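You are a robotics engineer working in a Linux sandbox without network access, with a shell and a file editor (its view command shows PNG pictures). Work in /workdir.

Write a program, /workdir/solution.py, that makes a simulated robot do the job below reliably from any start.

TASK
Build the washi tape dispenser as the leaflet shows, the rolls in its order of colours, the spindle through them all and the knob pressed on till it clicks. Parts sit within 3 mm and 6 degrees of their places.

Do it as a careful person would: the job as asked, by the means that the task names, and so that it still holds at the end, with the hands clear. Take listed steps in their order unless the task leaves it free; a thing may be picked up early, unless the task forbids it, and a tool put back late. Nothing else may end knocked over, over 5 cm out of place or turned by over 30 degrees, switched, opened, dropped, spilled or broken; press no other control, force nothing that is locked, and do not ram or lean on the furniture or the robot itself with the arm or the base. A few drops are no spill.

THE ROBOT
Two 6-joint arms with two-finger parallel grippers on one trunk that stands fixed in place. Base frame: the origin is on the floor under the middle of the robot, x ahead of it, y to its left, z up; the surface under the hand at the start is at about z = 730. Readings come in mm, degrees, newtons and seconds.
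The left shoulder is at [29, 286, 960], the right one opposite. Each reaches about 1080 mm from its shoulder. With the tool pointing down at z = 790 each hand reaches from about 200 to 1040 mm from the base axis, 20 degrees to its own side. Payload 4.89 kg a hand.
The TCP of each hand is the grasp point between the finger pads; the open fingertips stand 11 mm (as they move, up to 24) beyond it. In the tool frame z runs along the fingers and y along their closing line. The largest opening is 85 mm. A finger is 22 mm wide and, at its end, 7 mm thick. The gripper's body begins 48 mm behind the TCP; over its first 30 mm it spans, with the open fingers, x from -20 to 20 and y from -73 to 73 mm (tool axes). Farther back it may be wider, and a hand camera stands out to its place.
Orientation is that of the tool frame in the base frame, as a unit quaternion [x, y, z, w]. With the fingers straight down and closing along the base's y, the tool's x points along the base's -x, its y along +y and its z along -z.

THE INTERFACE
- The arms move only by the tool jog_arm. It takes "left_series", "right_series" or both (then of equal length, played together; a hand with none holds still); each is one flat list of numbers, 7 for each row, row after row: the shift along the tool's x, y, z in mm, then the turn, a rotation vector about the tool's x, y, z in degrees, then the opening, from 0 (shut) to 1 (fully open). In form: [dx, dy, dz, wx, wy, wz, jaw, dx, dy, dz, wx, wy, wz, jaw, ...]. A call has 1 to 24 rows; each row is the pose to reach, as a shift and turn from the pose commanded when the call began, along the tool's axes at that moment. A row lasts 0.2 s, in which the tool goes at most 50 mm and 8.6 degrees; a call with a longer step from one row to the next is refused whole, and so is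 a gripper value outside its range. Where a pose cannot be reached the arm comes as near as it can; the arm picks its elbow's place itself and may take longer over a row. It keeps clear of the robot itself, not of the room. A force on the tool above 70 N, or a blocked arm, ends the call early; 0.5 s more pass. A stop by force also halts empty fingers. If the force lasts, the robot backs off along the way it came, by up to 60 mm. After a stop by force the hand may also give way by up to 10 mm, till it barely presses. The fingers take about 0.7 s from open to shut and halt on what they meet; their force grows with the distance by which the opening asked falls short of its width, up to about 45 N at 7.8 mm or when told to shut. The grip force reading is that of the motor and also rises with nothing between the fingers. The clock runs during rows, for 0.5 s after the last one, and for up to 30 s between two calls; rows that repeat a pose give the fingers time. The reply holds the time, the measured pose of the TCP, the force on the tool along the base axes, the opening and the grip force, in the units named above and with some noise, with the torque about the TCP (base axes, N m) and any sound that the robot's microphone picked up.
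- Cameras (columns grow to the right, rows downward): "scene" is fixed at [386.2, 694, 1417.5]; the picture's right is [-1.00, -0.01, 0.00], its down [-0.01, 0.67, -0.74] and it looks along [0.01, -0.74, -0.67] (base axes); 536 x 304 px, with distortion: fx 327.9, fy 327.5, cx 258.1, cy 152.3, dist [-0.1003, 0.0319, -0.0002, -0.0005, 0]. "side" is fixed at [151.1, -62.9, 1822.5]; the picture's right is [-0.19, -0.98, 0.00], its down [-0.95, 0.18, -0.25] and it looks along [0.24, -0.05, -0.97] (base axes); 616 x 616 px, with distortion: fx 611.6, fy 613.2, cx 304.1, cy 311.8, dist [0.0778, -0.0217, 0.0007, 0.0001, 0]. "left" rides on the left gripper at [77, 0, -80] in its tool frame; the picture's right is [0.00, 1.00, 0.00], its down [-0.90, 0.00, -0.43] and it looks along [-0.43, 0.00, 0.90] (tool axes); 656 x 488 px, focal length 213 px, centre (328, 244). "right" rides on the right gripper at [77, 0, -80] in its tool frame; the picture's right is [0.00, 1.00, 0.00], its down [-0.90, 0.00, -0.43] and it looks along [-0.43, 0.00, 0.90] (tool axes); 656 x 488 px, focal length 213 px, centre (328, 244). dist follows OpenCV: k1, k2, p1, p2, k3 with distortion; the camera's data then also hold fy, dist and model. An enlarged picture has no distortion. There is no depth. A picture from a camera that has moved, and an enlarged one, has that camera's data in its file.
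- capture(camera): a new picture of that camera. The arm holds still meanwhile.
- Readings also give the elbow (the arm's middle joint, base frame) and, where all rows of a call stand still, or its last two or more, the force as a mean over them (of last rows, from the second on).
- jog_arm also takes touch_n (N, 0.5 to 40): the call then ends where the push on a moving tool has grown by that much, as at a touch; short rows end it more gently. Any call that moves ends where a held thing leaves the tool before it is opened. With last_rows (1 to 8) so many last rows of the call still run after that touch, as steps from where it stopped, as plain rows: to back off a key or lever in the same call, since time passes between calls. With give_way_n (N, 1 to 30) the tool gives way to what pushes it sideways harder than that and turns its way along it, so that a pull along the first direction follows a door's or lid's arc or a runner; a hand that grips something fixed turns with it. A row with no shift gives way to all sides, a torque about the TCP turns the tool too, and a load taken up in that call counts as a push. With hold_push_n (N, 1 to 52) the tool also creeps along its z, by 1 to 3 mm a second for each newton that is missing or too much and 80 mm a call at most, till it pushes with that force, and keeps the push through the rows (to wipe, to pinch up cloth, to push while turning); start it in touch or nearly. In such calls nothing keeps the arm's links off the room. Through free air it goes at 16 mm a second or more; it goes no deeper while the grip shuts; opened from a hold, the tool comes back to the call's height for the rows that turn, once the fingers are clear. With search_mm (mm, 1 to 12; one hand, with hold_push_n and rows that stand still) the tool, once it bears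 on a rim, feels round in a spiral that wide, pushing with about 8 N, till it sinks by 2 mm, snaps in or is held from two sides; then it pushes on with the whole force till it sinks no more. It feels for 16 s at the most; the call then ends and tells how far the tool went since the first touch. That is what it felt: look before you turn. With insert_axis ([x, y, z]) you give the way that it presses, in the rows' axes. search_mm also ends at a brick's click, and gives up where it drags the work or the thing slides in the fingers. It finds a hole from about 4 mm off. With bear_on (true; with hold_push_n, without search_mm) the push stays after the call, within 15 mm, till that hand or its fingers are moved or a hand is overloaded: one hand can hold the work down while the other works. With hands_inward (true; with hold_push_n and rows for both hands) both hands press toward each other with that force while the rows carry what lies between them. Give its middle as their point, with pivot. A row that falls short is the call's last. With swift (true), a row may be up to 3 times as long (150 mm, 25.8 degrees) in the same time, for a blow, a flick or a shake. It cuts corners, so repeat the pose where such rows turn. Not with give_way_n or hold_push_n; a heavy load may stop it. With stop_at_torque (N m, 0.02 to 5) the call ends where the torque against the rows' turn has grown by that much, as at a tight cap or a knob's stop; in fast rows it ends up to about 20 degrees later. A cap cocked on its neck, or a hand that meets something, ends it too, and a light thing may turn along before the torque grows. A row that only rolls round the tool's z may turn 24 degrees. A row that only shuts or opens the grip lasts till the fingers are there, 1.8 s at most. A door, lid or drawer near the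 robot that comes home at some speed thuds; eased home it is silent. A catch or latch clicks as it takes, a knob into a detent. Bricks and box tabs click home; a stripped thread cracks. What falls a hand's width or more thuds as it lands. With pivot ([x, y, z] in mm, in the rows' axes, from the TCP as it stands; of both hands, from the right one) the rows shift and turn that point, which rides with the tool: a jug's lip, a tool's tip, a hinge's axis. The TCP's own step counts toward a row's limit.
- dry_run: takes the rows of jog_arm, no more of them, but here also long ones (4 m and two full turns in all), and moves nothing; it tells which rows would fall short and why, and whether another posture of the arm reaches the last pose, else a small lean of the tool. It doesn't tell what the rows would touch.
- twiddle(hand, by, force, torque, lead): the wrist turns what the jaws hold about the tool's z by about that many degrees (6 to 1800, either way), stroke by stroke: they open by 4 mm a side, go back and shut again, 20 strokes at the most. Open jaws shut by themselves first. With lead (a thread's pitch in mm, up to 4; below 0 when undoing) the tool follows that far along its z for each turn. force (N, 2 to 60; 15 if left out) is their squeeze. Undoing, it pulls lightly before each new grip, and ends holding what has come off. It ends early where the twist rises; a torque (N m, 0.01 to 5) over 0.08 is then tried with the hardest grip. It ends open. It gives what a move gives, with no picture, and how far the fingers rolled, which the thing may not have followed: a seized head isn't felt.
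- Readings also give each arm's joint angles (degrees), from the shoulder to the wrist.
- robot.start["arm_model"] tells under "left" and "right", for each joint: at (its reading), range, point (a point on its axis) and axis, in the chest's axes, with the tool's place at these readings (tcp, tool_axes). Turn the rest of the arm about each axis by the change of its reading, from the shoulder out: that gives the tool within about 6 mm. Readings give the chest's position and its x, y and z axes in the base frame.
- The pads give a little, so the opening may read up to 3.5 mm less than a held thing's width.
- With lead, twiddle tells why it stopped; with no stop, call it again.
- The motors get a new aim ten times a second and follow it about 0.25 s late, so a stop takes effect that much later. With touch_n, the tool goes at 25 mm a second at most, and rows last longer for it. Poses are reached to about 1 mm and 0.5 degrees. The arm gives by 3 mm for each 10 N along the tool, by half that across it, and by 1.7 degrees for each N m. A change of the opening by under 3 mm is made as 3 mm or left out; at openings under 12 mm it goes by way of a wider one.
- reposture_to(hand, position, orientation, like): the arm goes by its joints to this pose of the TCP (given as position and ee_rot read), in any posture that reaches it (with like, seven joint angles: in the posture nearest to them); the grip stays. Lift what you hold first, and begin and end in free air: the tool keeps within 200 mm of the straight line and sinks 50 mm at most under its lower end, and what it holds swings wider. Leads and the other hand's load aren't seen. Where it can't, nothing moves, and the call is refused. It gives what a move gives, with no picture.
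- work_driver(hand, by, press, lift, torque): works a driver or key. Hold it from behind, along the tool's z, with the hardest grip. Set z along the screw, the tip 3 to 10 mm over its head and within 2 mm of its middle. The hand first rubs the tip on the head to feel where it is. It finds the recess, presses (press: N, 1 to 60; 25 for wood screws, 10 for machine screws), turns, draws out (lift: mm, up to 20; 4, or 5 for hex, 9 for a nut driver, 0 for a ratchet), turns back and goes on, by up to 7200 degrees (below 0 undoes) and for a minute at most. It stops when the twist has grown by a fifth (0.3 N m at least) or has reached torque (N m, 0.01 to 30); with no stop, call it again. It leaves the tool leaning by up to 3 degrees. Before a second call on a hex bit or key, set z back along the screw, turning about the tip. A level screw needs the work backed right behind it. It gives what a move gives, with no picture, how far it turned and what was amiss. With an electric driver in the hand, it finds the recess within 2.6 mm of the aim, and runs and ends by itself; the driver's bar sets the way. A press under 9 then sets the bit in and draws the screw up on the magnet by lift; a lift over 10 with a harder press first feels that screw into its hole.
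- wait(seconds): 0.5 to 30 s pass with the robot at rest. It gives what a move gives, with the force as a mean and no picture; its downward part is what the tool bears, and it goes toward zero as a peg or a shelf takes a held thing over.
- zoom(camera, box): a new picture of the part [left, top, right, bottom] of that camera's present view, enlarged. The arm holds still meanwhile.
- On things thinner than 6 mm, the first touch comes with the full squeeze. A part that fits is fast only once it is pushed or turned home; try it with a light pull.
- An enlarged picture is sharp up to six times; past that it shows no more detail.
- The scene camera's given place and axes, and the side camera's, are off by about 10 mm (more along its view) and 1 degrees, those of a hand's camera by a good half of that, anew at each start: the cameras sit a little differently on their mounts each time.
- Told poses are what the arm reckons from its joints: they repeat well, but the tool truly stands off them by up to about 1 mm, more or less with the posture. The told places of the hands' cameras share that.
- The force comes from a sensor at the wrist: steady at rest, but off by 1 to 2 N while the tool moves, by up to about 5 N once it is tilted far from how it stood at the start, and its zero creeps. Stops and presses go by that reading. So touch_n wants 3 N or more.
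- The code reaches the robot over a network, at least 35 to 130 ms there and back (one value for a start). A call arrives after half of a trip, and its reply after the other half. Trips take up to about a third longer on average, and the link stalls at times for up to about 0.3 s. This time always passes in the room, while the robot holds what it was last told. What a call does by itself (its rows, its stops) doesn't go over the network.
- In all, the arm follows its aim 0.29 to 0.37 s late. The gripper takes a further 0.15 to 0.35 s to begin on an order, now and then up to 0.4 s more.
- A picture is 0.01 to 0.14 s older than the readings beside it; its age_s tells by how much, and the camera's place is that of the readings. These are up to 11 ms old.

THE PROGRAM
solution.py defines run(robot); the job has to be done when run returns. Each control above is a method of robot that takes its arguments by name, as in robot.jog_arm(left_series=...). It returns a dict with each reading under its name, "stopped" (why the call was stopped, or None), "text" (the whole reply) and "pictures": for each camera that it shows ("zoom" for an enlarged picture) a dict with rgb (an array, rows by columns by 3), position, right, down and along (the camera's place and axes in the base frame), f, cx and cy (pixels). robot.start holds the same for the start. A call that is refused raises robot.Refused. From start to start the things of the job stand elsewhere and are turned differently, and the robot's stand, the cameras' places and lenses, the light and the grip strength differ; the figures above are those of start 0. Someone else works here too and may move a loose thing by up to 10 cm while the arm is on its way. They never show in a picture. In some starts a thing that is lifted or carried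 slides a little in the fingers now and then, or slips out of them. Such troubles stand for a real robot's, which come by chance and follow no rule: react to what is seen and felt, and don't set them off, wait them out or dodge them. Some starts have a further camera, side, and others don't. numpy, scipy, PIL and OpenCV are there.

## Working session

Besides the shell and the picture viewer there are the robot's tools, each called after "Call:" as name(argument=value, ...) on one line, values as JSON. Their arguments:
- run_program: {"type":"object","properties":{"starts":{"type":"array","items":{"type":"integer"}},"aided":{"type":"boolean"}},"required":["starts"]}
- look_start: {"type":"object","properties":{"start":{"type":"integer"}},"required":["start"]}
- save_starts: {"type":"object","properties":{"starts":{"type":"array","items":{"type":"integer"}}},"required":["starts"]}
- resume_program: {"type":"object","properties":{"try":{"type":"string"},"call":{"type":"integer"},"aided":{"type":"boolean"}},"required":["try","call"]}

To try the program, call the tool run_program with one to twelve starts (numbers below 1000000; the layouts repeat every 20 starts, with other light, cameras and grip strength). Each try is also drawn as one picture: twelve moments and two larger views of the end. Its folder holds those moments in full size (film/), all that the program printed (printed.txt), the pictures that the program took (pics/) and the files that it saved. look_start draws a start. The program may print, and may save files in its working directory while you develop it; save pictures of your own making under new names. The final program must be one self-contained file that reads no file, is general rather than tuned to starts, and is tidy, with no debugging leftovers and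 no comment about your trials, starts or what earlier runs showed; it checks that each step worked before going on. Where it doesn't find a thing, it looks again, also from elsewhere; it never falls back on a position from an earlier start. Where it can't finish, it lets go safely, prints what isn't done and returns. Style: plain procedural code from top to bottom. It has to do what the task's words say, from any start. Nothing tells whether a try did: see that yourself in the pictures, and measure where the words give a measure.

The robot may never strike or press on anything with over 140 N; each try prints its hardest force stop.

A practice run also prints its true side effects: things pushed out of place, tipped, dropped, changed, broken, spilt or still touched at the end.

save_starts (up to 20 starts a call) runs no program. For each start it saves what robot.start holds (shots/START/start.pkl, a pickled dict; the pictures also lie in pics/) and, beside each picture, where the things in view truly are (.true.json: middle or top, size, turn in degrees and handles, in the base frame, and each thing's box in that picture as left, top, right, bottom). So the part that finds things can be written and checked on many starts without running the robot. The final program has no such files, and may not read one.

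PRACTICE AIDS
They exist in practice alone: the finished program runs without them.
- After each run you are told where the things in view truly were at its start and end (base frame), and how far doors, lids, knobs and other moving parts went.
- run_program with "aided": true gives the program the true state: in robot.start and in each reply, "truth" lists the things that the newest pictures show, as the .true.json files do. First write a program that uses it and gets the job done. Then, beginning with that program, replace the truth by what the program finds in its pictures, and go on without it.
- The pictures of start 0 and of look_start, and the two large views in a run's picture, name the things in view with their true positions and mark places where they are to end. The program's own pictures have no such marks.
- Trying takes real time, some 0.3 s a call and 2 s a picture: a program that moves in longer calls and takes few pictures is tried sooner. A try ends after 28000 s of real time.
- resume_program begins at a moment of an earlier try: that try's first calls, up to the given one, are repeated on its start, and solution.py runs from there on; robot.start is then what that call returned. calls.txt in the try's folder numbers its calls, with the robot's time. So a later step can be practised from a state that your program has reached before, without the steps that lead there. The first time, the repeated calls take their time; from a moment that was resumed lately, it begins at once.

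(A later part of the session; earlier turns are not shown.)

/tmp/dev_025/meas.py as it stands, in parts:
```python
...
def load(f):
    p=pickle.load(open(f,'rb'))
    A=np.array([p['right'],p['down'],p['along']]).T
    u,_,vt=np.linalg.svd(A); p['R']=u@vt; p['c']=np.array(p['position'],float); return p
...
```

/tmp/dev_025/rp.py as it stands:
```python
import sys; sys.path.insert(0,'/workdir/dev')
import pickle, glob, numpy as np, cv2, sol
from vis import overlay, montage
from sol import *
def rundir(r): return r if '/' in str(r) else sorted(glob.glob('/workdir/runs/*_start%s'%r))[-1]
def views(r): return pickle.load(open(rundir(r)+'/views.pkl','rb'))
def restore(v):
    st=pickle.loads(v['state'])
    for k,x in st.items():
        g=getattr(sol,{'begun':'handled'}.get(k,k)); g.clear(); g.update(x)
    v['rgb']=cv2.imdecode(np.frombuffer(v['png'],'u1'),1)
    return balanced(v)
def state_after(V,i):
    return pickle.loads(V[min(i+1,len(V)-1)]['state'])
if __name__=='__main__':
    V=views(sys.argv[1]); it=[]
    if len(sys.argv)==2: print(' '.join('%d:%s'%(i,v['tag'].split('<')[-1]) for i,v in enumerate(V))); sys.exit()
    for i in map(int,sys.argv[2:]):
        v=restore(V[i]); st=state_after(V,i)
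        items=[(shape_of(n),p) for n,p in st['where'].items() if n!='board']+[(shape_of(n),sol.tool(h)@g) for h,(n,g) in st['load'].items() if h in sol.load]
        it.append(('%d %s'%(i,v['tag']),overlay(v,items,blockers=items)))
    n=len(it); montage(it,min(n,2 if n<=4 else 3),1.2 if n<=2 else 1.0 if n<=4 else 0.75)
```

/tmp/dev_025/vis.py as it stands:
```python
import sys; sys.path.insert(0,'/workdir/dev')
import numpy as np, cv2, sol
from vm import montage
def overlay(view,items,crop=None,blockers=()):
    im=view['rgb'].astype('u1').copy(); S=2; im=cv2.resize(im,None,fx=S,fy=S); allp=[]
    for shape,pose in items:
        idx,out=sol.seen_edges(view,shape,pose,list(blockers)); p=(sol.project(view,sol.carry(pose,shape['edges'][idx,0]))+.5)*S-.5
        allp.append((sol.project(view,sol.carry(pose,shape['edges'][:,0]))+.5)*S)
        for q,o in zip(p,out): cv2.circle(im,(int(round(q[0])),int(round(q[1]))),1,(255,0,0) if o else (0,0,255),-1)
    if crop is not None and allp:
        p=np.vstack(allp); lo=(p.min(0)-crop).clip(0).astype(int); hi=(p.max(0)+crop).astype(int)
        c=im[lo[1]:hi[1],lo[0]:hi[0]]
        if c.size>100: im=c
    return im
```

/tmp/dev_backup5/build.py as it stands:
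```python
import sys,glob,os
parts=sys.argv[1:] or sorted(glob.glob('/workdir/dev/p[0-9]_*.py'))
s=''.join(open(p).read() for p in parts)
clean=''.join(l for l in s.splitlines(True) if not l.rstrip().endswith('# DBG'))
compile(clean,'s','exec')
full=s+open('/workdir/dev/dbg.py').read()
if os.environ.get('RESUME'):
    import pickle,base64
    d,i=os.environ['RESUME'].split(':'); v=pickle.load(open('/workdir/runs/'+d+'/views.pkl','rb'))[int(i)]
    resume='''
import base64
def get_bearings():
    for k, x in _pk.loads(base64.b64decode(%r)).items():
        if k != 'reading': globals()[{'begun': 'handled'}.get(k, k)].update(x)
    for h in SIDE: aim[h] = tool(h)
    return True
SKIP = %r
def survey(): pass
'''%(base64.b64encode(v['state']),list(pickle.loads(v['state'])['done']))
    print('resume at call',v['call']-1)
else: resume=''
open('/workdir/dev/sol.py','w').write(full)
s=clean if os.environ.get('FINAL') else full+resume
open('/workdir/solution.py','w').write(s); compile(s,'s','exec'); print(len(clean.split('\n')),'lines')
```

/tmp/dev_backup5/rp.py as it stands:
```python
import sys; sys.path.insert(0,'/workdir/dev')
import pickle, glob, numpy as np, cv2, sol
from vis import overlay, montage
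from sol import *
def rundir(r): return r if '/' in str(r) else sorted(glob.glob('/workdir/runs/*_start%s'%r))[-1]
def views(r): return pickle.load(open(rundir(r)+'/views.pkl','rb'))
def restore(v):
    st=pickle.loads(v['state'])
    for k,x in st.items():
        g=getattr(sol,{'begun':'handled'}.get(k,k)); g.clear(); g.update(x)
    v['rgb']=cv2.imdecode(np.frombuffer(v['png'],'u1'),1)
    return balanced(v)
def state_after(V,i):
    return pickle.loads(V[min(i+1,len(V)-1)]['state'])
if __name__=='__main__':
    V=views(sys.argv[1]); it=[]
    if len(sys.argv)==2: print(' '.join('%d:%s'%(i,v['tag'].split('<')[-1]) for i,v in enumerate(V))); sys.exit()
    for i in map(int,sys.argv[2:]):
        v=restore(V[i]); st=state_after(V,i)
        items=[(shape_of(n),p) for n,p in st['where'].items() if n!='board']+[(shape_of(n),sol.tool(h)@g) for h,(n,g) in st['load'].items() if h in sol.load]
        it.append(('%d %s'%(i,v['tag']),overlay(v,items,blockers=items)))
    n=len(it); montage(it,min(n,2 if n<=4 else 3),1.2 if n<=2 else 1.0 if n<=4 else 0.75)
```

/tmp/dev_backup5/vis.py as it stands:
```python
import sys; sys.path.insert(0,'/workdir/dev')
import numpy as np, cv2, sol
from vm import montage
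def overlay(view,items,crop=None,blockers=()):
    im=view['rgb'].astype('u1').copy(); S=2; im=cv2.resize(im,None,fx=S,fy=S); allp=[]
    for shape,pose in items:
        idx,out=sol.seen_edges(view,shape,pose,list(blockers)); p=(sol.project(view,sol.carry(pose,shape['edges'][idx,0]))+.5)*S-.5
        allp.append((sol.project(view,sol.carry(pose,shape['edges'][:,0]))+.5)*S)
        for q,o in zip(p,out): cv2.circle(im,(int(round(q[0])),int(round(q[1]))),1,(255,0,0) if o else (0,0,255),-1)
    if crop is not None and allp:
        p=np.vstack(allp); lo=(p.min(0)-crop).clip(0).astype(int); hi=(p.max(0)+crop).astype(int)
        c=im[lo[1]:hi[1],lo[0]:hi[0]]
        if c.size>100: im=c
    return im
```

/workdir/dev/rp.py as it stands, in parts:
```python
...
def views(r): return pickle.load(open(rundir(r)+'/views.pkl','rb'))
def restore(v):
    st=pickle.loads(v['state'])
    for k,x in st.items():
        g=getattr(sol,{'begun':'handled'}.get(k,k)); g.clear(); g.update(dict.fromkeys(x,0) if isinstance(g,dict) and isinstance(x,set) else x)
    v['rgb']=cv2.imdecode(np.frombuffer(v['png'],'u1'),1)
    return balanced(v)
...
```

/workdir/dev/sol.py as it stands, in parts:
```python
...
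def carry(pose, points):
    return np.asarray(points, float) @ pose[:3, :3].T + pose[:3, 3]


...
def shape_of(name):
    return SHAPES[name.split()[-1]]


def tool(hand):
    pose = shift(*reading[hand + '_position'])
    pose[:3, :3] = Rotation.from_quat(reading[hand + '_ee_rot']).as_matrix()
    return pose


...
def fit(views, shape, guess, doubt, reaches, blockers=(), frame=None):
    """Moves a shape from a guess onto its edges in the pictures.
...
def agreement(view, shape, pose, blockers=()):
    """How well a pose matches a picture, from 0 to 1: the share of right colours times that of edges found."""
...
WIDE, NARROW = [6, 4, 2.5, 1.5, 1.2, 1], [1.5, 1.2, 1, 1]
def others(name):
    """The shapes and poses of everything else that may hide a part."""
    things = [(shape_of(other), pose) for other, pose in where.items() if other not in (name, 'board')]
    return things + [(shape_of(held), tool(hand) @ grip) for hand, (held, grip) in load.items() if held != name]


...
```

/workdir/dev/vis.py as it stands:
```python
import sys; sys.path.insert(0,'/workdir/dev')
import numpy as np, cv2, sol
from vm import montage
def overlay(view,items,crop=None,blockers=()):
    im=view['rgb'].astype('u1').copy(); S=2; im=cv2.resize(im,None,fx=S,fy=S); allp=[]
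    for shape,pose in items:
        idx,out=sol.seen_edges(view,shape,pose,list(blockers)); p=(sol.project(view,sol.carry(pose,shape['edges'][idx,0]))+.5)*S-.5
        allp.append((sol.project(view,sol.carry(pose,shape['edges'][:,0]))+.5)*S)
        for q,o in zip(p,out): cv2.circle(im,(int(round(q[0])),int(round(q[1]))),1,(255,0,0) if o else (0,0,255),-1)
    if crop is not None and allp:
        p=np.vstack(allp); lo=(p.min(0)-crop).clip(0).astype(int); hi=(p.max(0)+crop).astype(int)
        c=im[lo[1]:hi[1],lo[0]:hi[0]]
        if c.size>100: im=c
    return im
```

```bash
cd /workdir; python3 - <<'E'
import pickle,glob,re,numpy as np
for d in sorted(glob.glob('runs/02[0-9]_*')):
    try: t=open(d+'/trace.txt').read().split('\n'); L=pickle.load(open(d+'/log.pkl','rb'))
    except Exception as e: continue
    tr=[[ (x['centre'],x['tilt']) for x in r['truth'] if 'spindle' in x['name']] for n,kw,r in L if n=='zoom' and 'truth' in r]
    tr=[x[0] for x in tr if x and x[0][0][2]>765][:1]
    for i,l in enumerate(t):
        if l.startswith('  held spindle'):
            took=[x for x in t[:i] if x.startswith('  took spindle')]
            fed=[x.split()[3] for x in t[i:i+4] if x.startswith('  fed')][:1]
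            print(d[5:],l[15:],took[-1][-8:] if took else '',fed,tr)
E
```

```text
020_start29 0.84 [ 0. -1. -0.] [49.6 -0.3 44.4] [48.3  0.  43.8]  tilt 30 ['0.0'] []
020_start30 0.83 [ 0.   1.1 -0. ] [48.6 -0.  43.4] [49.3  0.  43.6]  tilt 30 ['0.0'] []
020_start31 0.85 [-0.  -0.1  0.1] [48.2 -0.  44.1] [48.3  0.  44.5]  tilt 30 ['0.0'] []
020_start32 0.84 [ 0.   0.1 -0.1] [48.4  0.3 44.2] [48.7 -0.  43.8]  tilt 30 ['0.0'] []
020_start34 0.87 [ 0.   0.2 -0. ] [48.8  0.2 44. ] [49.2  0.  44. ]  tilt 30 ['0.0'] []
020_start35 0.82 [-0.  -0.6  0.1] [48.5 -0.3 43.7] [48.1  0.  44.2]  tilt 31 ['0.0'] []
020_start37 0.86 [-0.1 -0.2  0.1] [48.3 -0.4 44.7] [48.3  0.  44.1]  tilt 30 ['0.0'] []
020_start39 0.88 [-0.   0.2  0.1] [49.4 -0.3 43. ] [49.1  0.  43.6]  tilt 30 ['0.0'] []
021_start1 0.88 [-0.1  0.3  0.2] [49.2  0.  44.5] [48.9  0.  44.5]  tilt 33 ['0.0'] [([814.0, -155.0, 779.0], 90)]
021_start10 0.85 [ 0.1 -1.4 -0.2] [49.3 -0.3 43.5] [49.   0.  43.3]  tilt 30 ['0.0'] [([363.0, -155.0, 778.0], 90)]
021_start11 0.84 [-0.1 -0.8  0.2] [48.1  0.1 43.6] [48.1 -0.  43.6]  tilt 30 ['0.0'] [([465.0, -256.0, 778.0], 90)]
021_start13 0.83 [ 0.  -0.9 -0.1] [48.7  0.4 44.2] [48.7  0.  43.8]  tilt 30 ['0.0'] [([715.0, -256.0, 778.0], 91)]
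021_start2 0.70 [ 0.3 -2.8 -0.5] [43.5  0.4 47.4] [48.1  0.  43.6]  tilt 30 ['38.7'] [([515.0, -154.0, 769.0], 91)]
021_start3 0.84 [-0.1  0.   0.1] [47.5  0.2 43.8] [47.8  0.  44.1]  tilt 30 ['0.0'] [([366.0, -353.0, 779.0], 90)]
021_start4 0.87 [ 0.   0.3 -0. ] [47.1  0.3 44.6] [48.   0.  44.4]  tilt 32 ['0.0'] [([464.0, -204.0, 779.0], 89)]
021_start9 0.82 [-0.1  0.4  0.2] [47.9  0.2 44.4] [47.7  0.  44.6]  tilt 30 ['0.0'] [([364.0, -205.0, 779.0], 90)]
025_start40 0.83 [-0.   0.5  0. ] [50.1 -0.3 42.3] [49.1  0.  43.8]  tilt 31 ['0.0'] []
025_start41 0.86 [-0.1 -0.5  0.2] [49.4 -0.4 43.5] [48.6  0.  44. ]  tilt 33 ['0.0'] []
025_start42 0.86 [-0.1  0.2  0.3] [48.7 -0.2 43.1] [48.6  0.  43.7]  tilt 30 ['0.0'] []
025_start43 0.84 [-0.  -0.4  0. ] [48.4 -0.5 43.9] [48.5  0.  43.9]  tilt 29 ['0.0'] []
025_start44 0.89 [ 0.  -1.9 -0. ] [48.9  0.3 44.7] [48.7  0.  44.4]  tilt 30 ['0.0'] []
025_start45 0.87 [ 0.2 -1.6 -0.4] [49.7 -0.4 44.6] [48.2 -0.  44.1]  tilt 30 ['96.3'] []
025_start46 0.83 [-0.  -0.6  0.1] [48.8  0.2 44.9] [48.6  0.  44.5]  tilt 31 ['0.0'] []
025_start47 0.83 [-0.  -0.5  0. ] [49.1 -1.  44.4] [48.7  0.  44.7]  tilt 31 ['0.0'] []
025_start48 0.88 [-0.  -0.2  0.1] [48.1  0.3 44.2] [48.1  0.  44.4]  tilt 30 ['0.0'] []
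025_start53 0.85 [ 0.  -0.7 -0. ] [49.2 -1.  43.4] [48.7  0.  44. ]  tilt 30 ['0.0'] []
025_start56 0.85 [-0.  -0.6  0. ] [48.1  1.  44.1] [48.7  0.  44.3]  tilt 31 ['0.0'] []
025_start58 0.83 [-0.1 -0.5  0.2] [49.1  0.4 43.4] [48.6  0.  44.1]  tilt 31 ['0.0'] []
026_start60 0.90 [-0.1 -0.3  0.1] [48.4  1.  44.4] [48.5  0.  44.2]  tilt 30 ['0.0'] []
026_start61 0.81 [-0.  -0.4  0.1] [48.4 -0.3 43.8] [48.2  0.  44.7]  tilt 33 ['0.0'] []
026_start62 0.88 [-0.1  0.1  0.2] [49.3 -0.4 43.3] [49.1  0.  44.1]  tilt 30 ['0.0'] []
026_start63 0.86 [-0.1 -0.5  0.1] [48.4 -0.  44.1] [48.4  0.  43.6]  tilt 30 ['0.0'] []
026_start64 0.86 [-0.  -0.2  0. ] [48.7 -0.3 44.7] [49.1  0.  44.5]  tilt 30 ['0.0'] []
026_start66 0.88 [-0.1 -1.   0.2] [49.6  0.2 43.4] [48.5  0.  44.1]  tilt 30 ['0.0'] []
026_start67 0.84 [-0.  -0.2  0.1] [48.3  0.2 44.5] [48.7  0.  44.2]  tilt 30 ['0.0'] []
026_start69 0.87 [-0.  -0.3  0.1] [48.6  0.3 43.6] [48.8  0.  43.9]  tilt 30 ['0.0'] []
026_start75 0.82 [ 0.1 -0.6 -0.1] [48.   0.2 43.5] [48.3  0.  43.8]  tilt 30 ['0.0'] []
026_start78 0.86 [ 0.  -0.2 -0. ] [48.  -0.2 44.5] [48.2  0.  43.9]  tilt 31 ['0.0'] []
026_start79 0.87 [-0.3 -1.2  0.6] [48.8  0.5 44.3] [48.4  0.  43.8]  tilt 30 ['0.0'] []
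027_start1 0.80 [-0.   0.2  0. ] [48.1  0.  44.9] [47.8 -0.  44.6]  tilt 33 ['0.0'] [([815.0, -156.0, 778.0], 90)]
027_start12 0.82 [ 0.  -0.6 -0.1] [49.2  0.  45.9] [48.3  0.  44.3]  tilt 30 ['0.0'] [([465.0, -354.0, 779.0], 91)]
027_start13 0.84 [ 0.1  0.3 -0.1] [48.3  0.2 43.9] [48.1 -0.  43.9]  tilt 30 ['0.0'] [([715.0, -256.0, 779.0], 90)]
027_start14 0.82 [-0.1 -0.6  0.1] [48.6  0.4 43.5] [48.2  0.  43.6]  tilt 31 ['0.0'] [([466.0, -253.0, 779.0], 90)]
027_start15 0.82 [-0.1 -0.5  0.2] [48.1 -0.1 44.4] [48.5 -0.  44.4]  tilt 30 ['0.0'] [([364.0, -304.0, 778.0], 90)]
027_start19 0.85 [ 0.  -0.1 -0.1] [49.1 -0.6 43.6] [48.4  0.  43.7]  tilt 31 ['0.0'] [([666.0, -204.0, 780.0], 90)]
027_start5 0.86 [ 0.1 -0.9 -0.1] [49.3 -0.4 44.2] [49.   0.  44.1]  tilt 30 ['0.0'] [([414.0, -155.0, 778.0], 90)]
027_start6 0.82 [-0.   0.4  0. ] [48.8 -0.  43.6] [48.6  0.  43.8]  tilt 30 ['0.0'] [([715.0, -155.0, 779.0], 90)]
027_start8 0.90 [ 0.1 -2.4 -0.1] [48.9 -0.1 45.3] [48.4  0.  44.5]  tilt 33 ['101.4'] [([365.0, -357.0, 778.0], 90)]
027_start8 0.89 [-0.1 -1.5  0.2] [49.1  0.4 43.4] [48.6  0.  44.1]  tilt 28 ['0.0'] [([365.0, -357.0, 778.0], 90)]
028_start17 0.84 [-0.1  0.6  0.1] [48.4  0.2 43.4] [48.5  0.  43.7]  tilt 30 ['0.0'] [([415.0, -253.0, 779.0], 90)]
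028_start19 0.84 [-0.1  0.2  0.2] [48.8 -0.2 42.8] [48.8  0.  43.6]  tilt 30 ['0.0'] [([666.0, -205.0, 779.0], 90)]
029_start1 0.78 [-0.1  0.2  0.2] [48.4  0.2 44.7] [48.4  0.  44.6]  tilt 33 ['0.0'] [([815.0, -156.0, 778.0], 90)]
029_start17 0.82 [-0.  -3.8  0.1] [45.9  0.4 46.2] [48.4  0.  43.7]  tilt 30 ['0.0'] [([414.0, -255.0, 776.0], 94)]
029_start19 0.85 [-0.  -0.2  0. ] [48.6 -0.2 43.6] [48.1  0.  43.5]  tilt 30 ['0.0'] [([664.0, -205.0, 780.0], 89)]
029_start3 0.83 [ 0.1 -0.7 -0.2] [48.5 -0.1 44.5] [48.9  0.  43.9]  tilt 30 ['0.0'] [([366.0, -354.0, 777.0], 91)]
029_start6 0.82 [ 0.  -0.8 -0.1] [49.4 -0.  42.9] [48.5 -0.  43.4]  tilt 31 ['0.0'] [([715.0, -154.0, 779.0], 91)]
029_start8 0.88 [-0.1 -1.8  0.1] [50.  -0.7 44.5] [48.5  0.  44.1]  tilt 30 ['97.6'] [([366.0, -356.0, 778.0], 90)]
```

```bash
cd /workdir; cat dev/p7_grip.py
```

```text
# ---------------------------------------------------------------- taking and holding

SPINS = [turn('z', angle) for angle in range(0, 360, 15)]
SYMMETRIES = {'roll': SPINS + [spin @ turn('x', 180) for spin in SPINS], 'knob': SPINS, 'spindle': SPINS,
              'cheek': [np.eye(4), turn('z', 180)], 'rail': [turn(axis, angle) for axis, angle in zip('xxyz', (0, 180, 180, 180))]}
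RIM_GRIP = turn('x', -90) @ down(-90) @ shift(-2, 0, -13.5)
TOP_GRIP = shift(z=28.5) @ down()


def bar_grip(along, lean=0):
    return shift(y=along) @ down(90, lean) @ shift(z=-21.5)


GRIPS = {  # the tool's pose in the part's frame, a cost, the part's width between the fingers, and the opening to come with
    'roll': [(down(0, lean) @ shift(z=-16.5), 20 + abs(lean) + 60 * (lean > 30), 43, 57) for lean in either_way(0, 15, 28) + [45]]
            + [(RIM_GRIP, 0, 43, 57)],
    'knob': [(down(0, lean) @ shift(3, 0, -19.5), cost, 34, 48) for lean, cost in ((-30, 0), (-39, 150))],
    'spindle': [(shift(z=-56) @ turn('x', 90) @ down(-90, 30) @ shift(z=-16), 0, 24, 38)],
    'cheek': [(TOP_GRIP, 0, 8, 22)] + [(shift(z=z) @ turn('x', 90) @ down(yaw) @ shift(z=-17), cost, width, wide)
                                       for z, cost, width, wide in ((-36, 30, 56, 68), (19, 60, 55, 59.5)) for yaw in (90, -90)],
    'rail': [(bar_grip(along, lean), abs(along) + abs(lean), 10, 25) for along in either_way(0, 15, 30, 48, 68) for lean in either_way(0, 15)]
            + [(bar_grip(along) @ shift(z=-1.5), 40 + abs(along), 10, 15) for along in either_way(0, 30)]
            + [(turn('y', 90) @ bar_grip(along), 5 + abs(abs(along) - 22), 12, 25) for along in either_way(5, 22, 40, 68)]
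            + [(turn('y', roll) @ bar_grip(along), 60 + abs(along), 12, 26)
               for roll in either_way(18, 36, 54, 72) for along in either_way(0, 35, 65)]}
PASSES = {  # a part's turn when the right hand offers it, the ways to take it, its width, and the opening to come with
    'roll': (turn('x', 60), [RIM_GRIP], 42, 60),
    'cheek': (turn('x', -30), [TOP_GRIP, turn('z', 180) @ TOP_GRIP], 8, 24),
    'rail': (turn('x', -30) @ turn('z', 90),
             [turn('z', yaw) @ bar_grip(along) for yaw in (0, 180) for along in either_way(10, 28, 45)], 10, 26)}

SLIDES = [(0, z, angle) for z in (0, 5, 10, 15) for angle in either_way(0, 15, 35)] + [(6, 0, 0), (-6, 0, 0), (0, -5, 0)]


def aligned(name, pose, like):
    """Of the poses that put a part in the same place, the one that is turned most like another pose."""
    if kind(name) in ('cheek', 'rail'):
        return min((pose @ same for same in SYMMETRIES[kind(name)]), key=lambda p: length(untwist(inverse(like) @ p)[3:]))
    flipped = kind(name) == 'roll' and pose[:3, 2] @ like[:3, 2] < 0
    return placed(swing(like[:3, 2], pose[:3, 2] * (-1 if flipped else 1)) @ like, pose[:3, 3])


def squeeze_for(name):
    """The opening to ask for: the rolls are held lightly, all else firmly."""
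    return 37.5 if kind(name) == 'roll' else 0


def grasps(name, hand):
    """The best ways for a hand to take a part where it lies: cost, tool pose, the part's width and the opening."""
    pose, options = where[name], []
    if kind(name) not in ('cheek', 'rail'):
        pose = aligned(name, pose, turn('z', heading(pose[:3, 2]) + 90) @ turn('x', 90))
    for same, (grip, cost, width, wide) in itertools.product(SYMMETRIES[kind(name)], GRIPS[kind(name)]):
        grasp = pose @ same @ grip
        tilt, slant = tilt_of(grasp), abs(90 - angle_between(grasp[:3, 1], UP))
        may_jam = kind(name) == 'rail' and pose[2, 3] > MAT_Z + 35
        if tilt > (64 if name == 'knob' else 55) or slant > (10 if may_jam else 40):
            continue
        points = carry(grasp, np.vstack([hand_points(width), hand_points(wide)]))
        sunk = max(0, (floor_height(points) + 1.2 - points[:, 2]).max() / np.cos(np.radians(tilt)))
        grasp = grasp @ shift(z=-sunk)
        room = clearance(np.array([carry(grasp @ shift(z=z), hand_points(wide)) for z in (0, -20, -45)]), [name]).min()
        if sunk < 9 and room > -4:
            cost += 0.2 * tilt + 0.5 * slant + 5 * sunk + 12 * max(0, 6 - room) + effort(hand, grasp)
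            cost += 400 * (sunk > 7 or room < -1)
            for other in failed.get(name, []):
                apart = np.r_[np.cross(grasp[:3, 1], other[:3, 1]) / 0.42, (grasp - other)[:3, 3] / 40]
                cost += 60 * np.exp(-apart @ apart)
            options.append((cost, grasp, width, wide))
    return sorted(options, key=lambda option: option[0])[:12]


def approach(name, hands):
    """Brings a hand, open, to just above a part."""
    handicap = 1000 if name in ('spindle', 'knob') else 60
    options = [(cost + handicap * (hand != usual_hand(name)), hand, *rest) for hand in hands for cost, *rest in grasps(name, hand)]
    for _, hand, grasp, width, wide in sorted(options, key=lambda option: option[0]):
        make_room(hand)
        opening[hand] = wide
        if travel(hand, grasp @ shift(z=-45), then=[grasp]):
            return hand, grasp, width, wide
    raise Trouble('no hand can get at the %s' % name)


def hover(name, view):
    """Brings a hand over a part that a picture has just shown, and measures it again from both sides."""
    hand, *_ = approach(name, SIDE)
    second = close_look(hand, name)
    where[name], _ = refine([second, view], name, where[name])
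    note('hover', name, where[name], match([second], name, where[name]))  # DBG
    if match([second], name, where[name]) < (0.3 if name == 'bar' else 0.4):
        mistaken.append((name, where[name]))
        raise Trouble('the %s is no longer where it was' % name)
    return hand


def take(hand, name):
    """Picks up a part, and makes sure by the opening that the fingers have it."""
    hand, grasp, width, wide = approach(name, [hand])
    handled[name] = reading['time']
    blocked = feel(hand, grasp, touch=5, stride=4) > 3
    if blocked or abs(set_jaws(hand, squeeze_for(name)) - width) > 4:
        failed.setdefault(name, []).append(grasp)
        set_jaws(hand, wide)
        move(hand, grasp @ shift(z=-45), 15)
        raise Trouble('the fingers did not get hold of the %s' % name)
    print('  took', name, hand, reading[hand + '_width'], untwist(inverse(tool(hand)) @ grasp).round(1), 'tilt %.0f' % tilt_of(grasp))  # DBG
    load[hand] = name, shift(*(inverse(tool(hand)) @ grasp)[:3, 3] * [1, 0, 1]) @ inverse(grasp) @ where.pop(name)
    move(hand, raised(aim[hand], 30), 10)


def check_load(hand, also=np.zeros((0, 3))):
    """Measures how a part sits in the fingers. Gives the picture, which takes in some more points."""
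    name, grip = load[hand]
    shape, blockers = shape_of(name), others(name)
    view = photo(hand, np.vstack([carry(tool(hand) @ grip, 1.4 * shape['edges'][::5, 0]), also]))

    def fitted(guess, reaches, weight):
        pose = fit([view], shape, guess, [4, 1, 4, 1, 6, 1], reaches, blockers, tool(hand))
        return weight * agreement(view, shape, pose, blockers), pose

    found = [fitted(tool(hand) @ grip, reaches, 1) for reaches in (NARROW, WIDE)]
    for x, z, angle in SLIDES:
        found.append(fitted(tool(hand) @ shift(x, 0, 18 + z) @ turn('y', angle) @ shift(z=-18) @ grip, WIDE, 0.93))
    found.append(fitted(max(found, key=lambda item: item[0])[1], WIDE[1:], 0.95))
    best = max(found, key=lambda item: item[0])
    if best[0] < 0.3:
        raise Trouble('the %s cannot be made out in the fingers' % name)
    print('  held', name, '%.2f' % best[0], untwist(inverse(tool(hand)) @ aligned(name, best[1], tool(hand) @ grip) @ inverse(placed(grip, np.zeros(3))) @ shift(*-grip[:3, 3]))[3:].round(1), (inverse(tool(hand)) @ best[1])[:3, 3].round(1), grip[:3, 3].round(1))  # DBG
    load[hand] = name, inverse(tool(hand)) @ best[1]
    return view


def tool_for(hand, pose, attitude):
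    """The tool pose, turned about like attitude, that brings the held part to a pose."""
    name, grip = load[hand]
    return aligned(name, pose, attitude @ grip) @ inverse(grip)


def release(hand, slack):
    """Opens the fingers a little, least where they may be in a cheek's notches, and notes where the part stays."""
    name, grip = load.pop(hand)
    where[name], width = tool(hand) @ grip, reading[hand + '_width']
    set_jaws(hand, width + (4.5 if width > 50 else slack))


def hand_solids(pose, width):
    """The shapes and poses of a hand's palm and fingers."""
    return [(PALM, pose)] + [(dict(prisms=FINGER, radius=85), pose @ finger) for finger in finger_poses(width)]


def meetings(giver):
    """Where and how the held part can change hands, best first: the part's pose and the taker's grip."""
    taker, (name, _) = OTHER[giver], load[giver]
    offer, grips, _, wide = PASSES[kind(name)]
    attitude, options = turn('x', -60 * SIDE[giver]) @ down(), []
    offer = turn('z', 180 * (giver == 'left')) @ offer
    solids = hand_solids(tool_for(giver, offer, attitude), reading[giver + '_width'])
    grips = [grip for grip in grips if kind(name) == 'roll' or min(
        gap(shape['prisms'], carry(inverse(pose) @ offer @ grip, hand_points(wide))).min() for shape, pose in solids) > 5]
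    for x, y, z in itertools.product((0, -60, 60, 120), (135, 170, 100), (85, 115, 145)):
        meeting = shift(*on_board(x, y * SIDE[giver], z)) @ offer
        giving = tool_for(giver, meeting, attitude)
        points = swept_points(giver, [giving])
        if clearance(points)[0] > 12 and points[..., 2].min() > MAT_Z + 25:
            cost = awkwardness(giver, giving) + 0.1 * abs(x) + 0.2 * abs(y - 135) + z
            options += [(cost + effort(taker, meeting @ grip) + abs(grip[1, 3]), meeting, grip) for grip in grips]
    for _, meeting, grip in sorted(options, key=lambda option: option[0]):
        if clearance(carry(meeting @ grip, hand_points(wide + 4))[None])[0] > 12:
            yield meeting, grip


def hand_over(giver):
    """Passes a part that is held the wrong way to the other hand, which takes it at right angles to the first."""
    taker, (name, _) = OTHER[giver], load[giver]
    attitude, (*_, width, wide) = turn('x', -60 * SIDE[giver]) @ down(), PASSES[kind(name)]
    make_room(giver)
    for meeting, grip in itertools.islice(meetings(giver), 8):
        if travel(giver, tool_for(giver, meeting, attitude)):
            break
    else:
        raise Trouble('the hands have no place to meet')
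    check_load(giver)
    move(giver, tool_for(giver, meeting, attitude))
    opening[taker] = wide
    go(taker, meeting @ grip @ shift(z=-50), then=[meeting @ grip])
    held, shape = tool(giver) @ load[giver][1], shape_of(name)
    view = photo(taker, carry(held, 1.7 * shape['edges'][::5, 0]))
    blockers = others(name) + hand_solids(tool(giver), reading[giver + '_width'])[1:]
    seen = fit([view], shape, held, [2, 2, 2, 3, 2, 2], WIDE[1:], blockers, np.eye(4))
    print('  meet', (seen - held)[:3, 3].round(1), untwist(inverse(seen) @ held)[3:].round(1))  # DBG
    taking = aligned(name, seen, meeting) @ grip
    blocked = feel(taker, taking, touch=6, stride=5) > 3
    if blocked or abs(set_jaws(taker, squeeze_for(name)) - width) > 2.5:
        set_jaws(taker, wide)
        move(taker, taking @ shift(z=-60), 15)
        raise Trouble('the other hand did not get hold of the %s' % name)
    release(giver, 14)
    del where[name]
    load[taker] = name, inverse(tool(taker)) @ seen
    move(giver, aim[giver] @ shift(z=-55), 20)
    park(giver)
    return taker


def set_down(hand):
    """Puts the held part down on a free spot of the mat, where it can be taken again."""
    name, grip = load[hand]
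    make_room(hand)
    rests = RESTS[kind(name)] + [(turn('y', 90), 8, None)] * (kind(name) == 'rail')
    options = [(tool_for(hand, rest, down(yaw)), height) for rest, height, _ in rests for yaw in range(0, 360, 90)]
    attitude, height = min(options, key=lambda option: tilt_of(option[0]) + option[1])
    outline, options = carry(grip, shape_of(name)['edges'][::15, 0]), []
    for x, y, yaw in itertools.product(range(-100, 141, 40), range(-340, 341, 40), range(0, 360, 45)):
        spot = on_board(x, y, height)
        put, opposite = (shift(*spot) @ turn('z', yaw + half) @ placed(attitude, np.zeros(3)) @ shift(*-grip[:3, 3])
                         for half in (0, 180))
        again = opposite if name == 'knob' and height > 10 else shift(*spot + 20 * UP) @ down()
        cost = 3 * effort(hand, put) + 2 * awkwardness(usual_hand(name), again) + 0.2 * length(spot - aim[hand][:3, 3])
        if (floor_height(carry(put, outline)) == MAT_Z).all() and lane_room(hand, put) > 0:
            options.append((cost + 0.5 * max(0, x - 40), put, again))
    options.sort(key=lambda option: option[0])
    free = (put for margin in (20, 6) for _, put, again in options
            if clearance(carry(put, outline)[None])[0] > margin and clearance(swept_points(hand, [put]))[0] > margin
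            and clearance(carry(again, hand_points(57))[None])[0] > margin - 10)
    for put in itertools.islice(free, 30):
        if travel(hand, raised(put, 35), then=[put]):
            return lay_down(hand, raised(put, -6))
    raise Trouble('there is no free spot for the %s' % name)


def lay_down(hand, lowest):
    """Lowers the held part until it rests on something, and leaves it there."""
    feel(hand, lowest, stride=3)
    release(hand, 10)
    move(hand, aim[hand] @ shift(z=-45), 10)
```

```bash
cd /workdir; cat dev/p4_fit.py; python3 dev/build.py
```

```text
# ---------------------------------------------------------------- fitting shapes to pictures

RAY_STEPS = np.r_[1:12:1.0, 12:40:2.0, 40:150:4.0]


def in_sight(view, points, blockers):
    """Which points lie in the picture with nothing between them and the camera."""
    pixels = project(view, points)
    seen = ((pixels > 4) & (pixels < np.array(view['rgb'].shape[1::-1]) - 5)).all(1)
    rays = view['pose'][:3, 3] - points
    steps = points[:, None] + rays[:, None] * np.minimum(RAY_STEPS / length(rays)[:, None], 0.9)[..., None]
    fingers = [(FINGER, view['tool'] @ pose, 85, 1.0) for pose in finger_poses(view['width'])]
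    solids = [(shape['prisms'], pose, shape['radius'], -0.1) for shape, pose in blockers]
    for prisms, pose, radius, margin in fingers + [(PALM['prisms'][:1], view['tool'], 110, 0)] + solids:
        near = (length(steps - pose[:3, 3]) < radius) & seen[:, None]
        seen[np.nonzero(near)[0][gap(prisms, carry(inverse(pose), steps[near])) < margin]] = False
    return seen


def thinned(mask, most):
    index = np.flatnonzero(mask)
    return index[np.random.default_rng(0).permutation(len(index))[:most]]


def facing(shape, normals, sight, least=0.0):
    """Which faces show their colour to the camera. The sides of the shiny bar only mirror what is around."""
    return ((normals * sight).sum(1) > least * length(sight)) & ((normals[:, 2] > 0.4) | (shape is not SHAPES['bar']))


def seen_edges(view, shape, pose, blockers):
    """The edge samples in sight, and which of them outline a patch of one colour."""
    point = carry(pose, shape['edges'][:, 0])
    first, second = (shape['edges'][:, i] @ pose[:3, :3].T for i in (2, 3))
    sight = view['pose'][:3, 3] - point
    facing_first, facing_second = facing(shape, first, sight), facing(shape, second, sight)
    outline = np.where(shape['seam'], facing_second, facing_first != facing_second)
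    crease = facing_first & facing_second & ((first * second).sum(1) < 0.85)
    index = thinned(outline | crease, 700)
    index = index[in_sight(view, (point + 0.4 * (first + second))[index], blockers + [(shape, pose)])]
    return index, outline[index]


def edge_lines(view, shape, pose, index):
    """For edge samples: the pixel, the outward normal in the picture and the pixels to a millimetre."""
    edges = shape['edges'][index]
    point = carry(pose, edges[:, 0])
    pixel = project(view, point)
    along = project(view, point + edges[:, 1] @ pose[:3, :3].T) - pixel
    normal = along[:, ::-1] * [1, -1] / (length(along)[:, None] + 1e-9)
    outward = np.where(shape['seam'][index, None], edges[:, 2], edges[:, 2] + edges[:, 3])
    normal *= np.sign(((project(view, point + outward @ pose[:3, :3].T) - pixel) * normal).sum(1))[:, None]
    return pixel, normal, view['f'] / carry(inverse(view['pose']), point)[:, 2].clip(20)


def profiles(image, pixel, normal, offsets):
    lines = pixel[:, None] + offsets[..., None] * normal[:, None]
    return sum(sample(image, lines + k * normal[:, None, ::-1] * [1, -1]) for k in (-1.5, 0, 1.5)) / 3


def edge_offsets(view, shape, pose, index, reach, by_colour):
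    """Searches across each edge sample for the edge in the picture. Gives the offset in mm and its strength."""
    pixel, normal, scale = edge_lines(view, shape, pose, index)
    step = max(0.4 / np.median(scale), reach / 14)
    blur = max(1.0 / np.median(scale), 0.9 * by_colour) / step
    count = int(reach / step + 2.5 * blur) + 1
    offsets = np.arange(-count, count + 1) * step
    if by_colour:
        level = np.zeros((len(index), len(offsets)))
        for colour in set(shape['edge_colours'][index]):
            own = shape['edge_colours'][index] == colour
            level[own] = profiles(likeness(view, colour), pixel[own], normal[own], offsets * scale[own, None])
        strength = (-2.5 * blur * gaussian_filter1d(level, blur, axis=1, order=1, mode='nearest')).clip(0)
    else:
        level = np.sqrt(profiles(view['image'], pixel, normal, offsets * scale[:, None]))
        strength = length(2.5 * blur * gaussian_filter1d(level, blur, axis=1, order=1, mode='nearest'))
        strength = strength / (strength + 0.06)
    before, middle, after = strength[:, :-2], strength[:, 1:-1], strength[:, 2:]
    peaks = middle * (middle > before) * (middle >= after) * np.exp(-(offsets[1:-1] / reach) ** 2)
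    best = np.arange(len(index)), peaks.argmax(1)
    bend = np.minimum(before[best] - 2 * middle[best] + after[best], -1e-9)
    found = offsets[1:-1][best[1]] + step * (0.5 * (before[best] - after[best]) / bend).clip(-0.5, 0.5)
    return found, middle[best] * (peaks[best] > 0), normal, scale


def fit(views, shape, guess, doubt, reaches, blockers=(), frame=None):
    """Moves a shape from a guess onto its edges in the pictures.

    doubt is how far it may be off along and about the axes of frame (its own, if left out).
    reaches are the search widths, round by round; the wide rounds go by colour, the narrow ones by contrast.
    """
    frame = placed(guess if frame is None else frame, guess[:3, 3])
    doubt, change, sights = np.maximum(doubt, 1e-3), np.zeros(6), None

    def posed(step):
        return frame @ twist(step) @ inverse(frame) @ guess

    for count, reach in enumerate(reaches):
        pose, by_colour = posed(change), reach > 1.5
        if count % 2 == 0:
            sights = [seen_edges(view, shape, pose, list(blockers)) for view in views]
        slopes, offsets, weights = [], [], []
        for view, (index, outline) in zip(views, sights):
            index = index[outline] if by_colour else index
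            if len(index) > 5:
                found, strength, normal, scale = edge_offsets(view, shape, pose, index, reach, by_colour)
                moved = [project(view, carry(posed(change + 0.1 * unit), shape['edges'][index, 0]))
                         for unit in np.r_[np.zeros((1, 6)), np.eye(6)]]
                slopes.append(((np.array(moved[1:]) - moved[0]) * normal).sum(2).T / scale[:, None] / 0.1)
                offsets.append(found)
                weights.append(strength ** 2)
        if not slopes:
            break
        slopes, offsets, weights, step = np.vstack(slopes), np.hstack(offsets), np.hstack(weights), np.zeros(6)
        for tolerance in reach * np.array([1, 0.6, 0.35, 0.25, 0.2]):
            weight = weights / (1 + ((offsets - slopes @ step) / tolerance) ** 2) ** 2 / (1.0 if by_colour else 0.5) ** 2 / 4
            step = np.linalg.solve(slopes.T * weight @ slopes + np.diag(doubt ** -2.0),
                                   slopes.T @ (weight * offsets) - change / doubt ** 2)
        change += step
    return posed(change)


def painted(view, shape, pose, blockers):
    """The share of a shape's faces in sight that show the right colour. On the shiny bar a streak of glare counts too."""
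    point, normal = carry(pose, shape['faces'][:, 0]), shape['faces'][:, 1] @ pose[:3, :3].T
    index = thinned(facing(shape, normal, view['pose'][:3, 3] - point, 0.2), 400)
    index = index[in_sight(view, (point + 0.5 * normal)[index], list(blockers) + [(shape, pose)])]
    if len(index) < 10:
        return 0.0
    pixels, colours = project(view, point[index]), shape['face_colours'][index]
    shown = sum(sample(likeness(view, colour), pixels) * (colours == colour) for colour in set(colours))
    return np.maximum(shown, 0.85 * (colours == 'gold') * sample(view['glare'], pixels)).mean()


def agreement(view, shape, pose, blockers=()):
    """How well a pose matches a picture, from 0 to 1: the share of right colours times that of edges found."""
    index, outline = seen_edges(view, shape, pose, list(blockers))
    if outline.sum() < 10:
        return 0.0
    found, strength, _, scale = edge_offsets(view, shape, pose, index[outline], 1.2, False)
    edged = np.mean((2 * strength).clip(0, 1) * np.exp(-(found / np.maximum(0.8, 1.2 / scale)) ** 2))
    return painted(view, shape, pose, blockers) * edged


1702 lines
```

```bash
cd /workdir/dev; cat > /tmp/sp.py <<'E'
import sys; sys.path.insert(0,'/workdir/dev')
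from rp import *
import glob
for d in sorted(glob.glob('/workdir/runs/02[0-9]_*')):
    try: V=views(d)
    except Exception: continue
    for i,v in enumerate(V):
        if not v['tag'].startswith('check_load<aim'): continue
        st=pickle.loads(v['state'])
        h=v['hand']
        if st['load'].get(h,('',))[0]!='spindle': continue
        try: view=restore(v)
        except Exception as e: print(d,e); continue
        name,grip=sol.load[h]; shape,bl=shape_of(name),others(name); g=tool(h)@grip
        out=[]
        for doubt,reaches in (([4,1,4,1,0,1],NARROW),([4,1,4,1,0,1],WIDE),([4,1,4,1,6,1],NARROW),([4,1,4,1,6,1],WIDE)):
            p=fit([view],shape,g,doubt,reaches,bl,tool(h))
            tip=carry(p,[0,0,84])-carry(g,[0,0,84]); head=carry(p,[0,0,-85])-carry(g,[0,0,-85])
            out.append('%.2f t%5.1f h%5.1f y%5.1f'%(agreement(view,shape,p,bl),tip[2],head[2],tip[1]))
        print(d[14:].ljust(12),' | '.join(out),flush=True)
E
python3 /tmp/sp.py
```

```text
020_start29  0.83 t  0.2 h  0.2 y -0.4 | 0.82 t -0.8 h -0.8 y  0.9 | 0.83 t  0.1 h  0.8 y -0.3 | 0.84 t -1.3 h  1.6 y  1.4
020_start30  0.82 t  0.5 h  0.5 y -0.1 | 0.82 t  0.5 h  0.5 y -0.1 | 0.83 t  1.3 h -1.9 y -0.7 | 0.83 t  1.3 h -1.9 y -0.7
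020_start31  0.85 t  0.2 h  0.2 y -0.4 | 0.85 t  0.2 h  0.2 y -0.4 | 0.85 t  0.1 h  0.6 y -0.3 | 0.85 t  0.1 h  0.5 y -0.3
020_start32  0.84 t -0.4 h -0.4 y  0.1 | 0.84 t -0.4 h -0.4 y  0.1 | 0.84 t -0.2 h -0.7 y -0.0 | 0.84 t -0.2 h -0.7 y -0.0
020_start34  0.88 t -0.1 h -0.1 y -0.2 | 0.88 t -0.1 h -0.1 y -0.2 | 0.87 t  0.0 h -0.4 y -0.3 | 0.87 t  0.0 h -0.4 y -0.3
020_start35  0.81 t  0.1 h  0.1 y -0.5 | 0.81 t  0.8 h  0.8 y -0.1 | 0.82 t -0.3 h  1.5 y  0.0 | 0.81 t  0.6 h  1.3 y  0.1
020_start37  0.86 t -0.7 h -0.7 y  0.2 | 0.86 t -0.7 h -0.7 y  0.2 | 0.86 t -0.9 h -0.2 y  0.3 | 0.86 t -0.9 h -0.2 y  0.3
020_start39  0.88 t  0.8 h  0.8 y  0.0 | 0.88 t  0.8 h  0.8 y  0.0 | 0.87 t  0.9 h  0.4 y -0.1 | 0.88 t  0.9 h  0.4 y -0.1
021_start1   0.87 t  0.4 h  0.4 y  0.5 | 0.87 t  0.4 h  0.4 y  0.5 | 0.88 t  0.7 h -0.3 y  0.3 | 0.88 t  0.7 h -0.3 y  0.3
021_start10  0.84 t -1.1 h -1.1 y -0.3 | 0.84 t -1.1 h -1.1 y -0.3 | 0.85 t -2.0 h  2.0 y  0.3 | 0.85 t -2.0 h  2.0 y  0.3
021_start11  0.80 t -0.0 h -0.0 y -0.2 | 0.80 t -0.0 h -0.0 y -0.2 | 0.84 t -1.1 h  1.2 y -0.0 | 0.84 t -1.1 h  1.2 y -0.0
021_start13  0.80 t -0.6 h -0.6 y  0.0 | 0.81 t -1.3 h -1.3 y -0.2 | 0.83 t -1.7 h  1.0 y  0.3 | 0.83 t -1.7 h  1.0 y  0.3
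021_start2   0.37 t -1.9 h -1.9 y  2.1 | 0.38 t -2.5 h -2.5 y -0.9 | 0.37 t -1.7 h -2.9 y  1.9 | 0.50 t -9.8 h  2.3 y  1.6
021_start3   0.84 t  0.1 h  0.1 y -0.4 | 0.84 t  0.1 h  0.1 y -0.4 | 0.84 t  0.2 h  0.0 y -0.5 | 0.84 t  0.1 h  0.1 y -0.4
021_start4   0.87 t -0.5 h -0.5 y -0.5 | 0.87 t -0.6 h -0.6 y -0.4 | 0.87 t -0.3 h -1.1 y -0.7 | 0.87 t -0.3 h -1.1 y -0.7
021_start9   0.83 t  0.6 h  0.6 y  0.3 | 0.83 t  0.6 h  0.6 y  0.3 | 0.82 t  0.9 h -0.3 y  0.0 | 0.82 t  0.9 h -0.4 y  0.0
025_start40  0.84 t  2.3 h  2.3 y  0.4 | 0.84 t  2.3 h  2.3 y  0.4 | 0.83 t  2.6 h  1.0 y  0.1 | 0.83 t  2.6 h  1.1 y  0.1
025_start41  0.87 t  0.4 h  0.4 y  0.2 | 0.87 t  0.4 h  0.4 y  0.2 | 0.86 t  0.2 h  1.6 y  0.4 | 0.84 t  0.8 h -0.0 y  0.1
025_start42  0.86 t  0.7 h  0.7 y -0.1 | 0.85 t -0.3 h -0.3 y  1.1 | 0.86 t  0.8 h  0.2 y -0.2 | 0.84 t -0.5 h  0.6 y  1.3
025_start43  0.83 t -0.2 h -0.2 y -0.6 | 0.73 t  0.7 h  0.7 y -0.0 | 0.84 t -0.6 h  0.6 y -0.2 | 0.74 t  1.2 h -0.6 y -0.7
025_start44  0.66 t -0.5 h -0.5 y  0.1 | 0.80 t -1.6 h -1.6 y -0.4 | 0.66 t -0.7 h  0.2 y  0.2 | 0.89 t -2.9 h  2.5 y  0.3
025_start45  0.83 t  0.3 h  0.3 y -0.3 | 0.83 t  0.3 h  0.3 y -0.3 | 0.85 t -0.6 h  2.1 y -0.0 | 0.87 t -2.0 h  2.6 y  1.5
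025_start46  0.82 t -0.6 h -0.6 y  0.1 | 0.82 t -0.6 h -0.6 y  0.1 | 0.83 t -0.9 h  0.2 y  0.3 | 0.83 t -1.0 h  0.7 y  0.4
025_start47  0.81 t -0.0 h -0.0 y -0.0 | 0.81 t -0.0 h -0.0 y -0.0 | 0.83 t -0.3 h  1.3 y  0.2 | 0.83 t -0.3 h  1.3 y  0.2
025_start48  0.88 t  0.1 h  0.1 y -0.2 | 0.88 t  0.1 h  0.1 y -0.2 | 0.88 t -0.1 h  0.5 y -0.1 | 0.88 t -0.1 h  0.5 y -0.1
025_start53  0.84 t  0.1 h  0.1 y -0.2 | 0.81 t -1.0 h -1.0 y  1.0 | 0.85 t -0.3 h  1.8 y  0.1 | 0.85 t -0.3 h  1.8 y  0.1
025_start56  0.85 t -0.6 h -0.6 y -1.0 | 0.84 t -0.6 h -0.6 y -1.0 | 0.85 t -1.0 h  0.7 y -0.6 | 0.85 t -1.0 h  0.7 y -0.6
025_start58  0.81 t  0.8 h  0.9 y -0.1 | 0.81 t  0.8 h  0.8 y -0.1 | 0.81 t  0.6 h  1.4 y  0.1 | 0.83 t  0.2 h  1.6 y  0.1
026_start60  0.88 t -0.4 h -0.4 y -0.1 | 0.88 t -0.4 h -0.4 y -0.1 | 0.90 t -0.6 h  0.2 y  0.0 | 0.90 t -0.6 h  0.3 y  0.0
026_start61  0.80 t  0.7 h  0.7 y -0.5 | 0.80 t  0.7 h  0.7 y -0.5 | 0.81 t  0.2 h  1.9 y -0.2 | 0.81 t  0.3 h  1.6 y -0.3
026_start62  0.88 t  0.9 h  0.9 y -0.1 | 0.89 t  1.0 h  1.0 y -0.1 | 0.88 t  1.0 h  0.7 y -0.2 | 0.85 t  1.9 h  0.3 y -0.2
026_start63  0.81 t -0.2 h -0.2 y  0.1 | 0.82 t -0.2 h -0.2 y  0.1 | 0.86 t -1.2 h  0.4 y  0.3 | 0.86 t -1.2 h  0.4 y  0.2
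026_start64  0.86 t -0.6 h -0.6 y -0.4 | 0.86 t -0.6 h -0.6 y -0.4 | 0.86 t -0.7 h -0.1 y -0.3 | 0.86 t -0.7 h -0.2 y -0.3
026_start66  0.83 t  0.6 h  0.6 y  0.2 | 0.83 t  0.6 h  0.6 y  0.2 | 0.88 t -0.2 h  2.6 y  0.6 | 0.69 t  3.1 h -0.4 y  0.3
026_start67  0.84 t -0.7 h -0.7 y -0.4 | 0.84 t -0.7 h -0.7 y -0.4 | 0.84 t -0.8 h -0.3 y -0.3 | 0.84 t -0.8 h -0.1 y -0.2
026_start69  0.87 t -0.2 h -0.2 y -0.5 | 0.87 t -1.0 h -1.0 y  0.7 | 0.87 t -0.3 h  0.6 y -0.3 | 0.87 t -0.3 h  0.7 y -0.3
026_start75  0.79 t -0.0 h -0.0 y -0.5 | 0.81 t -0.6 h -0.6 y -0.8 | 0.82 t -0.9 h  0.9 y -0.4 | 0.82 t -0.9 h  1.0 y -0.4
026_start78  0.86 t -0.8 h -0.8 y -0.1 | 0.86 t -0.8 h -0.8 y -0.1 | 0.86 t -0.9 h -0.3 y  0.1 | 0.86 t -0.9 h -0.3 y  0.1
026_start79  0.83 t -1.1 h -1.0 y -0.4 | 0.83 t -1.1 h -1.0 y -0.4 | 0.87 t -2.1 h  1.5 y  0.6 | 0.87 t -2.1 h  1.5 y  0.6
027_start1   0.79 t -0.0 h -0.0 y  0.5 | 0.79 t -0.0 h -0.0 y  0.5 | 0.80 t  0.1 h -0.4 y  0.4 | 0.80 t  0.2 h -0.5 y  0.4
027_start12  0.80 t -0.3 h -0.3 y  0.1 | 0.81 t -1.4 h -1.4 y  1.3 | 0.80 t -0.3 h -0.4 y  0.1 | 0.82 t -1.8 h -0.1 y  1.5
027_start13  0.84 t  0.4 h  0.4 y  0.3 | 0.83 t -0.6 h -0.6 y  1.5 | 0.84 t  0.5 h -0.3 y  0.2 | 0.84 t  0.6 h -0.3 y  0.1
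027_start14  0.82 t  0.3 h  0.3 y  0.3 | 0.82 t  0.4 h  0.4 y  0.3 | 0.82 t -0.6 h  1.2 y  0.3 | 0.82 t  0.4 h  0.3 y  0.2
027_start15  0.78 t -0.2 h -0.2 y -0.4 | 0.78 t -0.2 h -0.2 y -0.4 | 0.77 t -0.1 h -0.7 y -0.5 | 0.82 t -0.9 h  0.5 y -0.3
027_start19  0.84 t  0.3 h  0.3 y  0.5 | 0.83 t -0.1 h -0.1 y  1.9 | 0.84 t  0.3 h  0.5 y  0.5 | 0.85 t  0.3 h  0.7 y  0.6
027_start5   0.80 t -0.5 h -0.5 y -0.1 | 0.80 t -0.5 h -0.5 y -0.1 | 0.86 t -1.4 h  1.4 y  0.3 | 0.86 t -1.4 h  1.5 y  0.3
027_start6   0.82 t  0.6 h  0.6 y  0.3 | 0.82 t  0.6 h  0.6 y  0.3 | 0.82 t  0.9 h -0.4 y  0.1 | 0.82 t  0.9 h -0.4 y  0.1
027_start8   0.67 t  0.7 h  0.7 y  1.0 | 0.80 t -2.1 h -2.1 y -0.1 | 0.60 t -0.5 h  0.2 y  0.7 | 0.90 t -3.9 h  3.2 y  0.8
027_start8   0.80 t -0.1 h -0.1 y -0.5 | 0.78 t -1.3 h -1.3 y  0.6 | 0.89 t -1.4 h  3.1 y  0.0 | 0.88 t -3.0 h  3.8 y  1.5
028_start17  0.83 t  0.6 h  0.6 y  0.4 | 0.83 t  0.6 h  0.6 y  0.4 | 0.84 t  1.2 h -0.6 y -0.3 | 0.84 t  1.2 h -0.6 y -0.3
028_start19  0.84 t  0.9 h  0.9 y -0.3 | 0.83 t -0.2 h -0.2 y  1.0 | 0.84 t  1.0 h  0.3 y -0.4 | 0.83 t -0.4 h  0.4 y  1.1
029_start1   0.78 t  0.0 h  0.0 y  0.2 | 0.78 t  0.0 h  0.0 y  0.2 | 0.78 t  0.2 h -0.4 y  0.0 | 0.78 t  0.2 h -0.4 y  0.0
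029_start17  0.49 t  1.3 h  1.3 y -0.6 | 0.67 t -3.7 h -3.7 y -4.2 | 0.47 t  0.3 h  3.0 y  0.4 | 0.82 t -9.0 h  2.3 y -1.2
029_start19  0.84 t -0.1 h -0.1 y  0.3 | 0.84 t -0.1 h -0.1 y  0.3 | 0.85 t -0.2 h  0.5 y  0.5 | 0.68 t  2.8 h -1.8 y  0.3
029_start3   0.80 t -1.0 h -1.0 y -0.6 | 0.80 t -1.0 h -1.0 y -0.6 | 0.82 t -1.6 h  0.2 y -0.1 | 0.83 t -1.8 h  0.4 y -0.1
029_start6   0.80 t  0.2 h  0.2 y  0.1 | 0.80 t  0.2 h  0.2 y  0.1 | 0.82 t -0.4 h  1.9 y  0.5 | 0.82 t -0.4 h  2.0 y  0.5
029_start8   0.83 t  0.3 h  0.3 y -0.5 | 0.80 t -0.9 h -0.9 y  0.7 | 0.88 t -0.8 h  2.5 y -0.0 | 0.88 t -2.2 h  3.0 y  1.4
```

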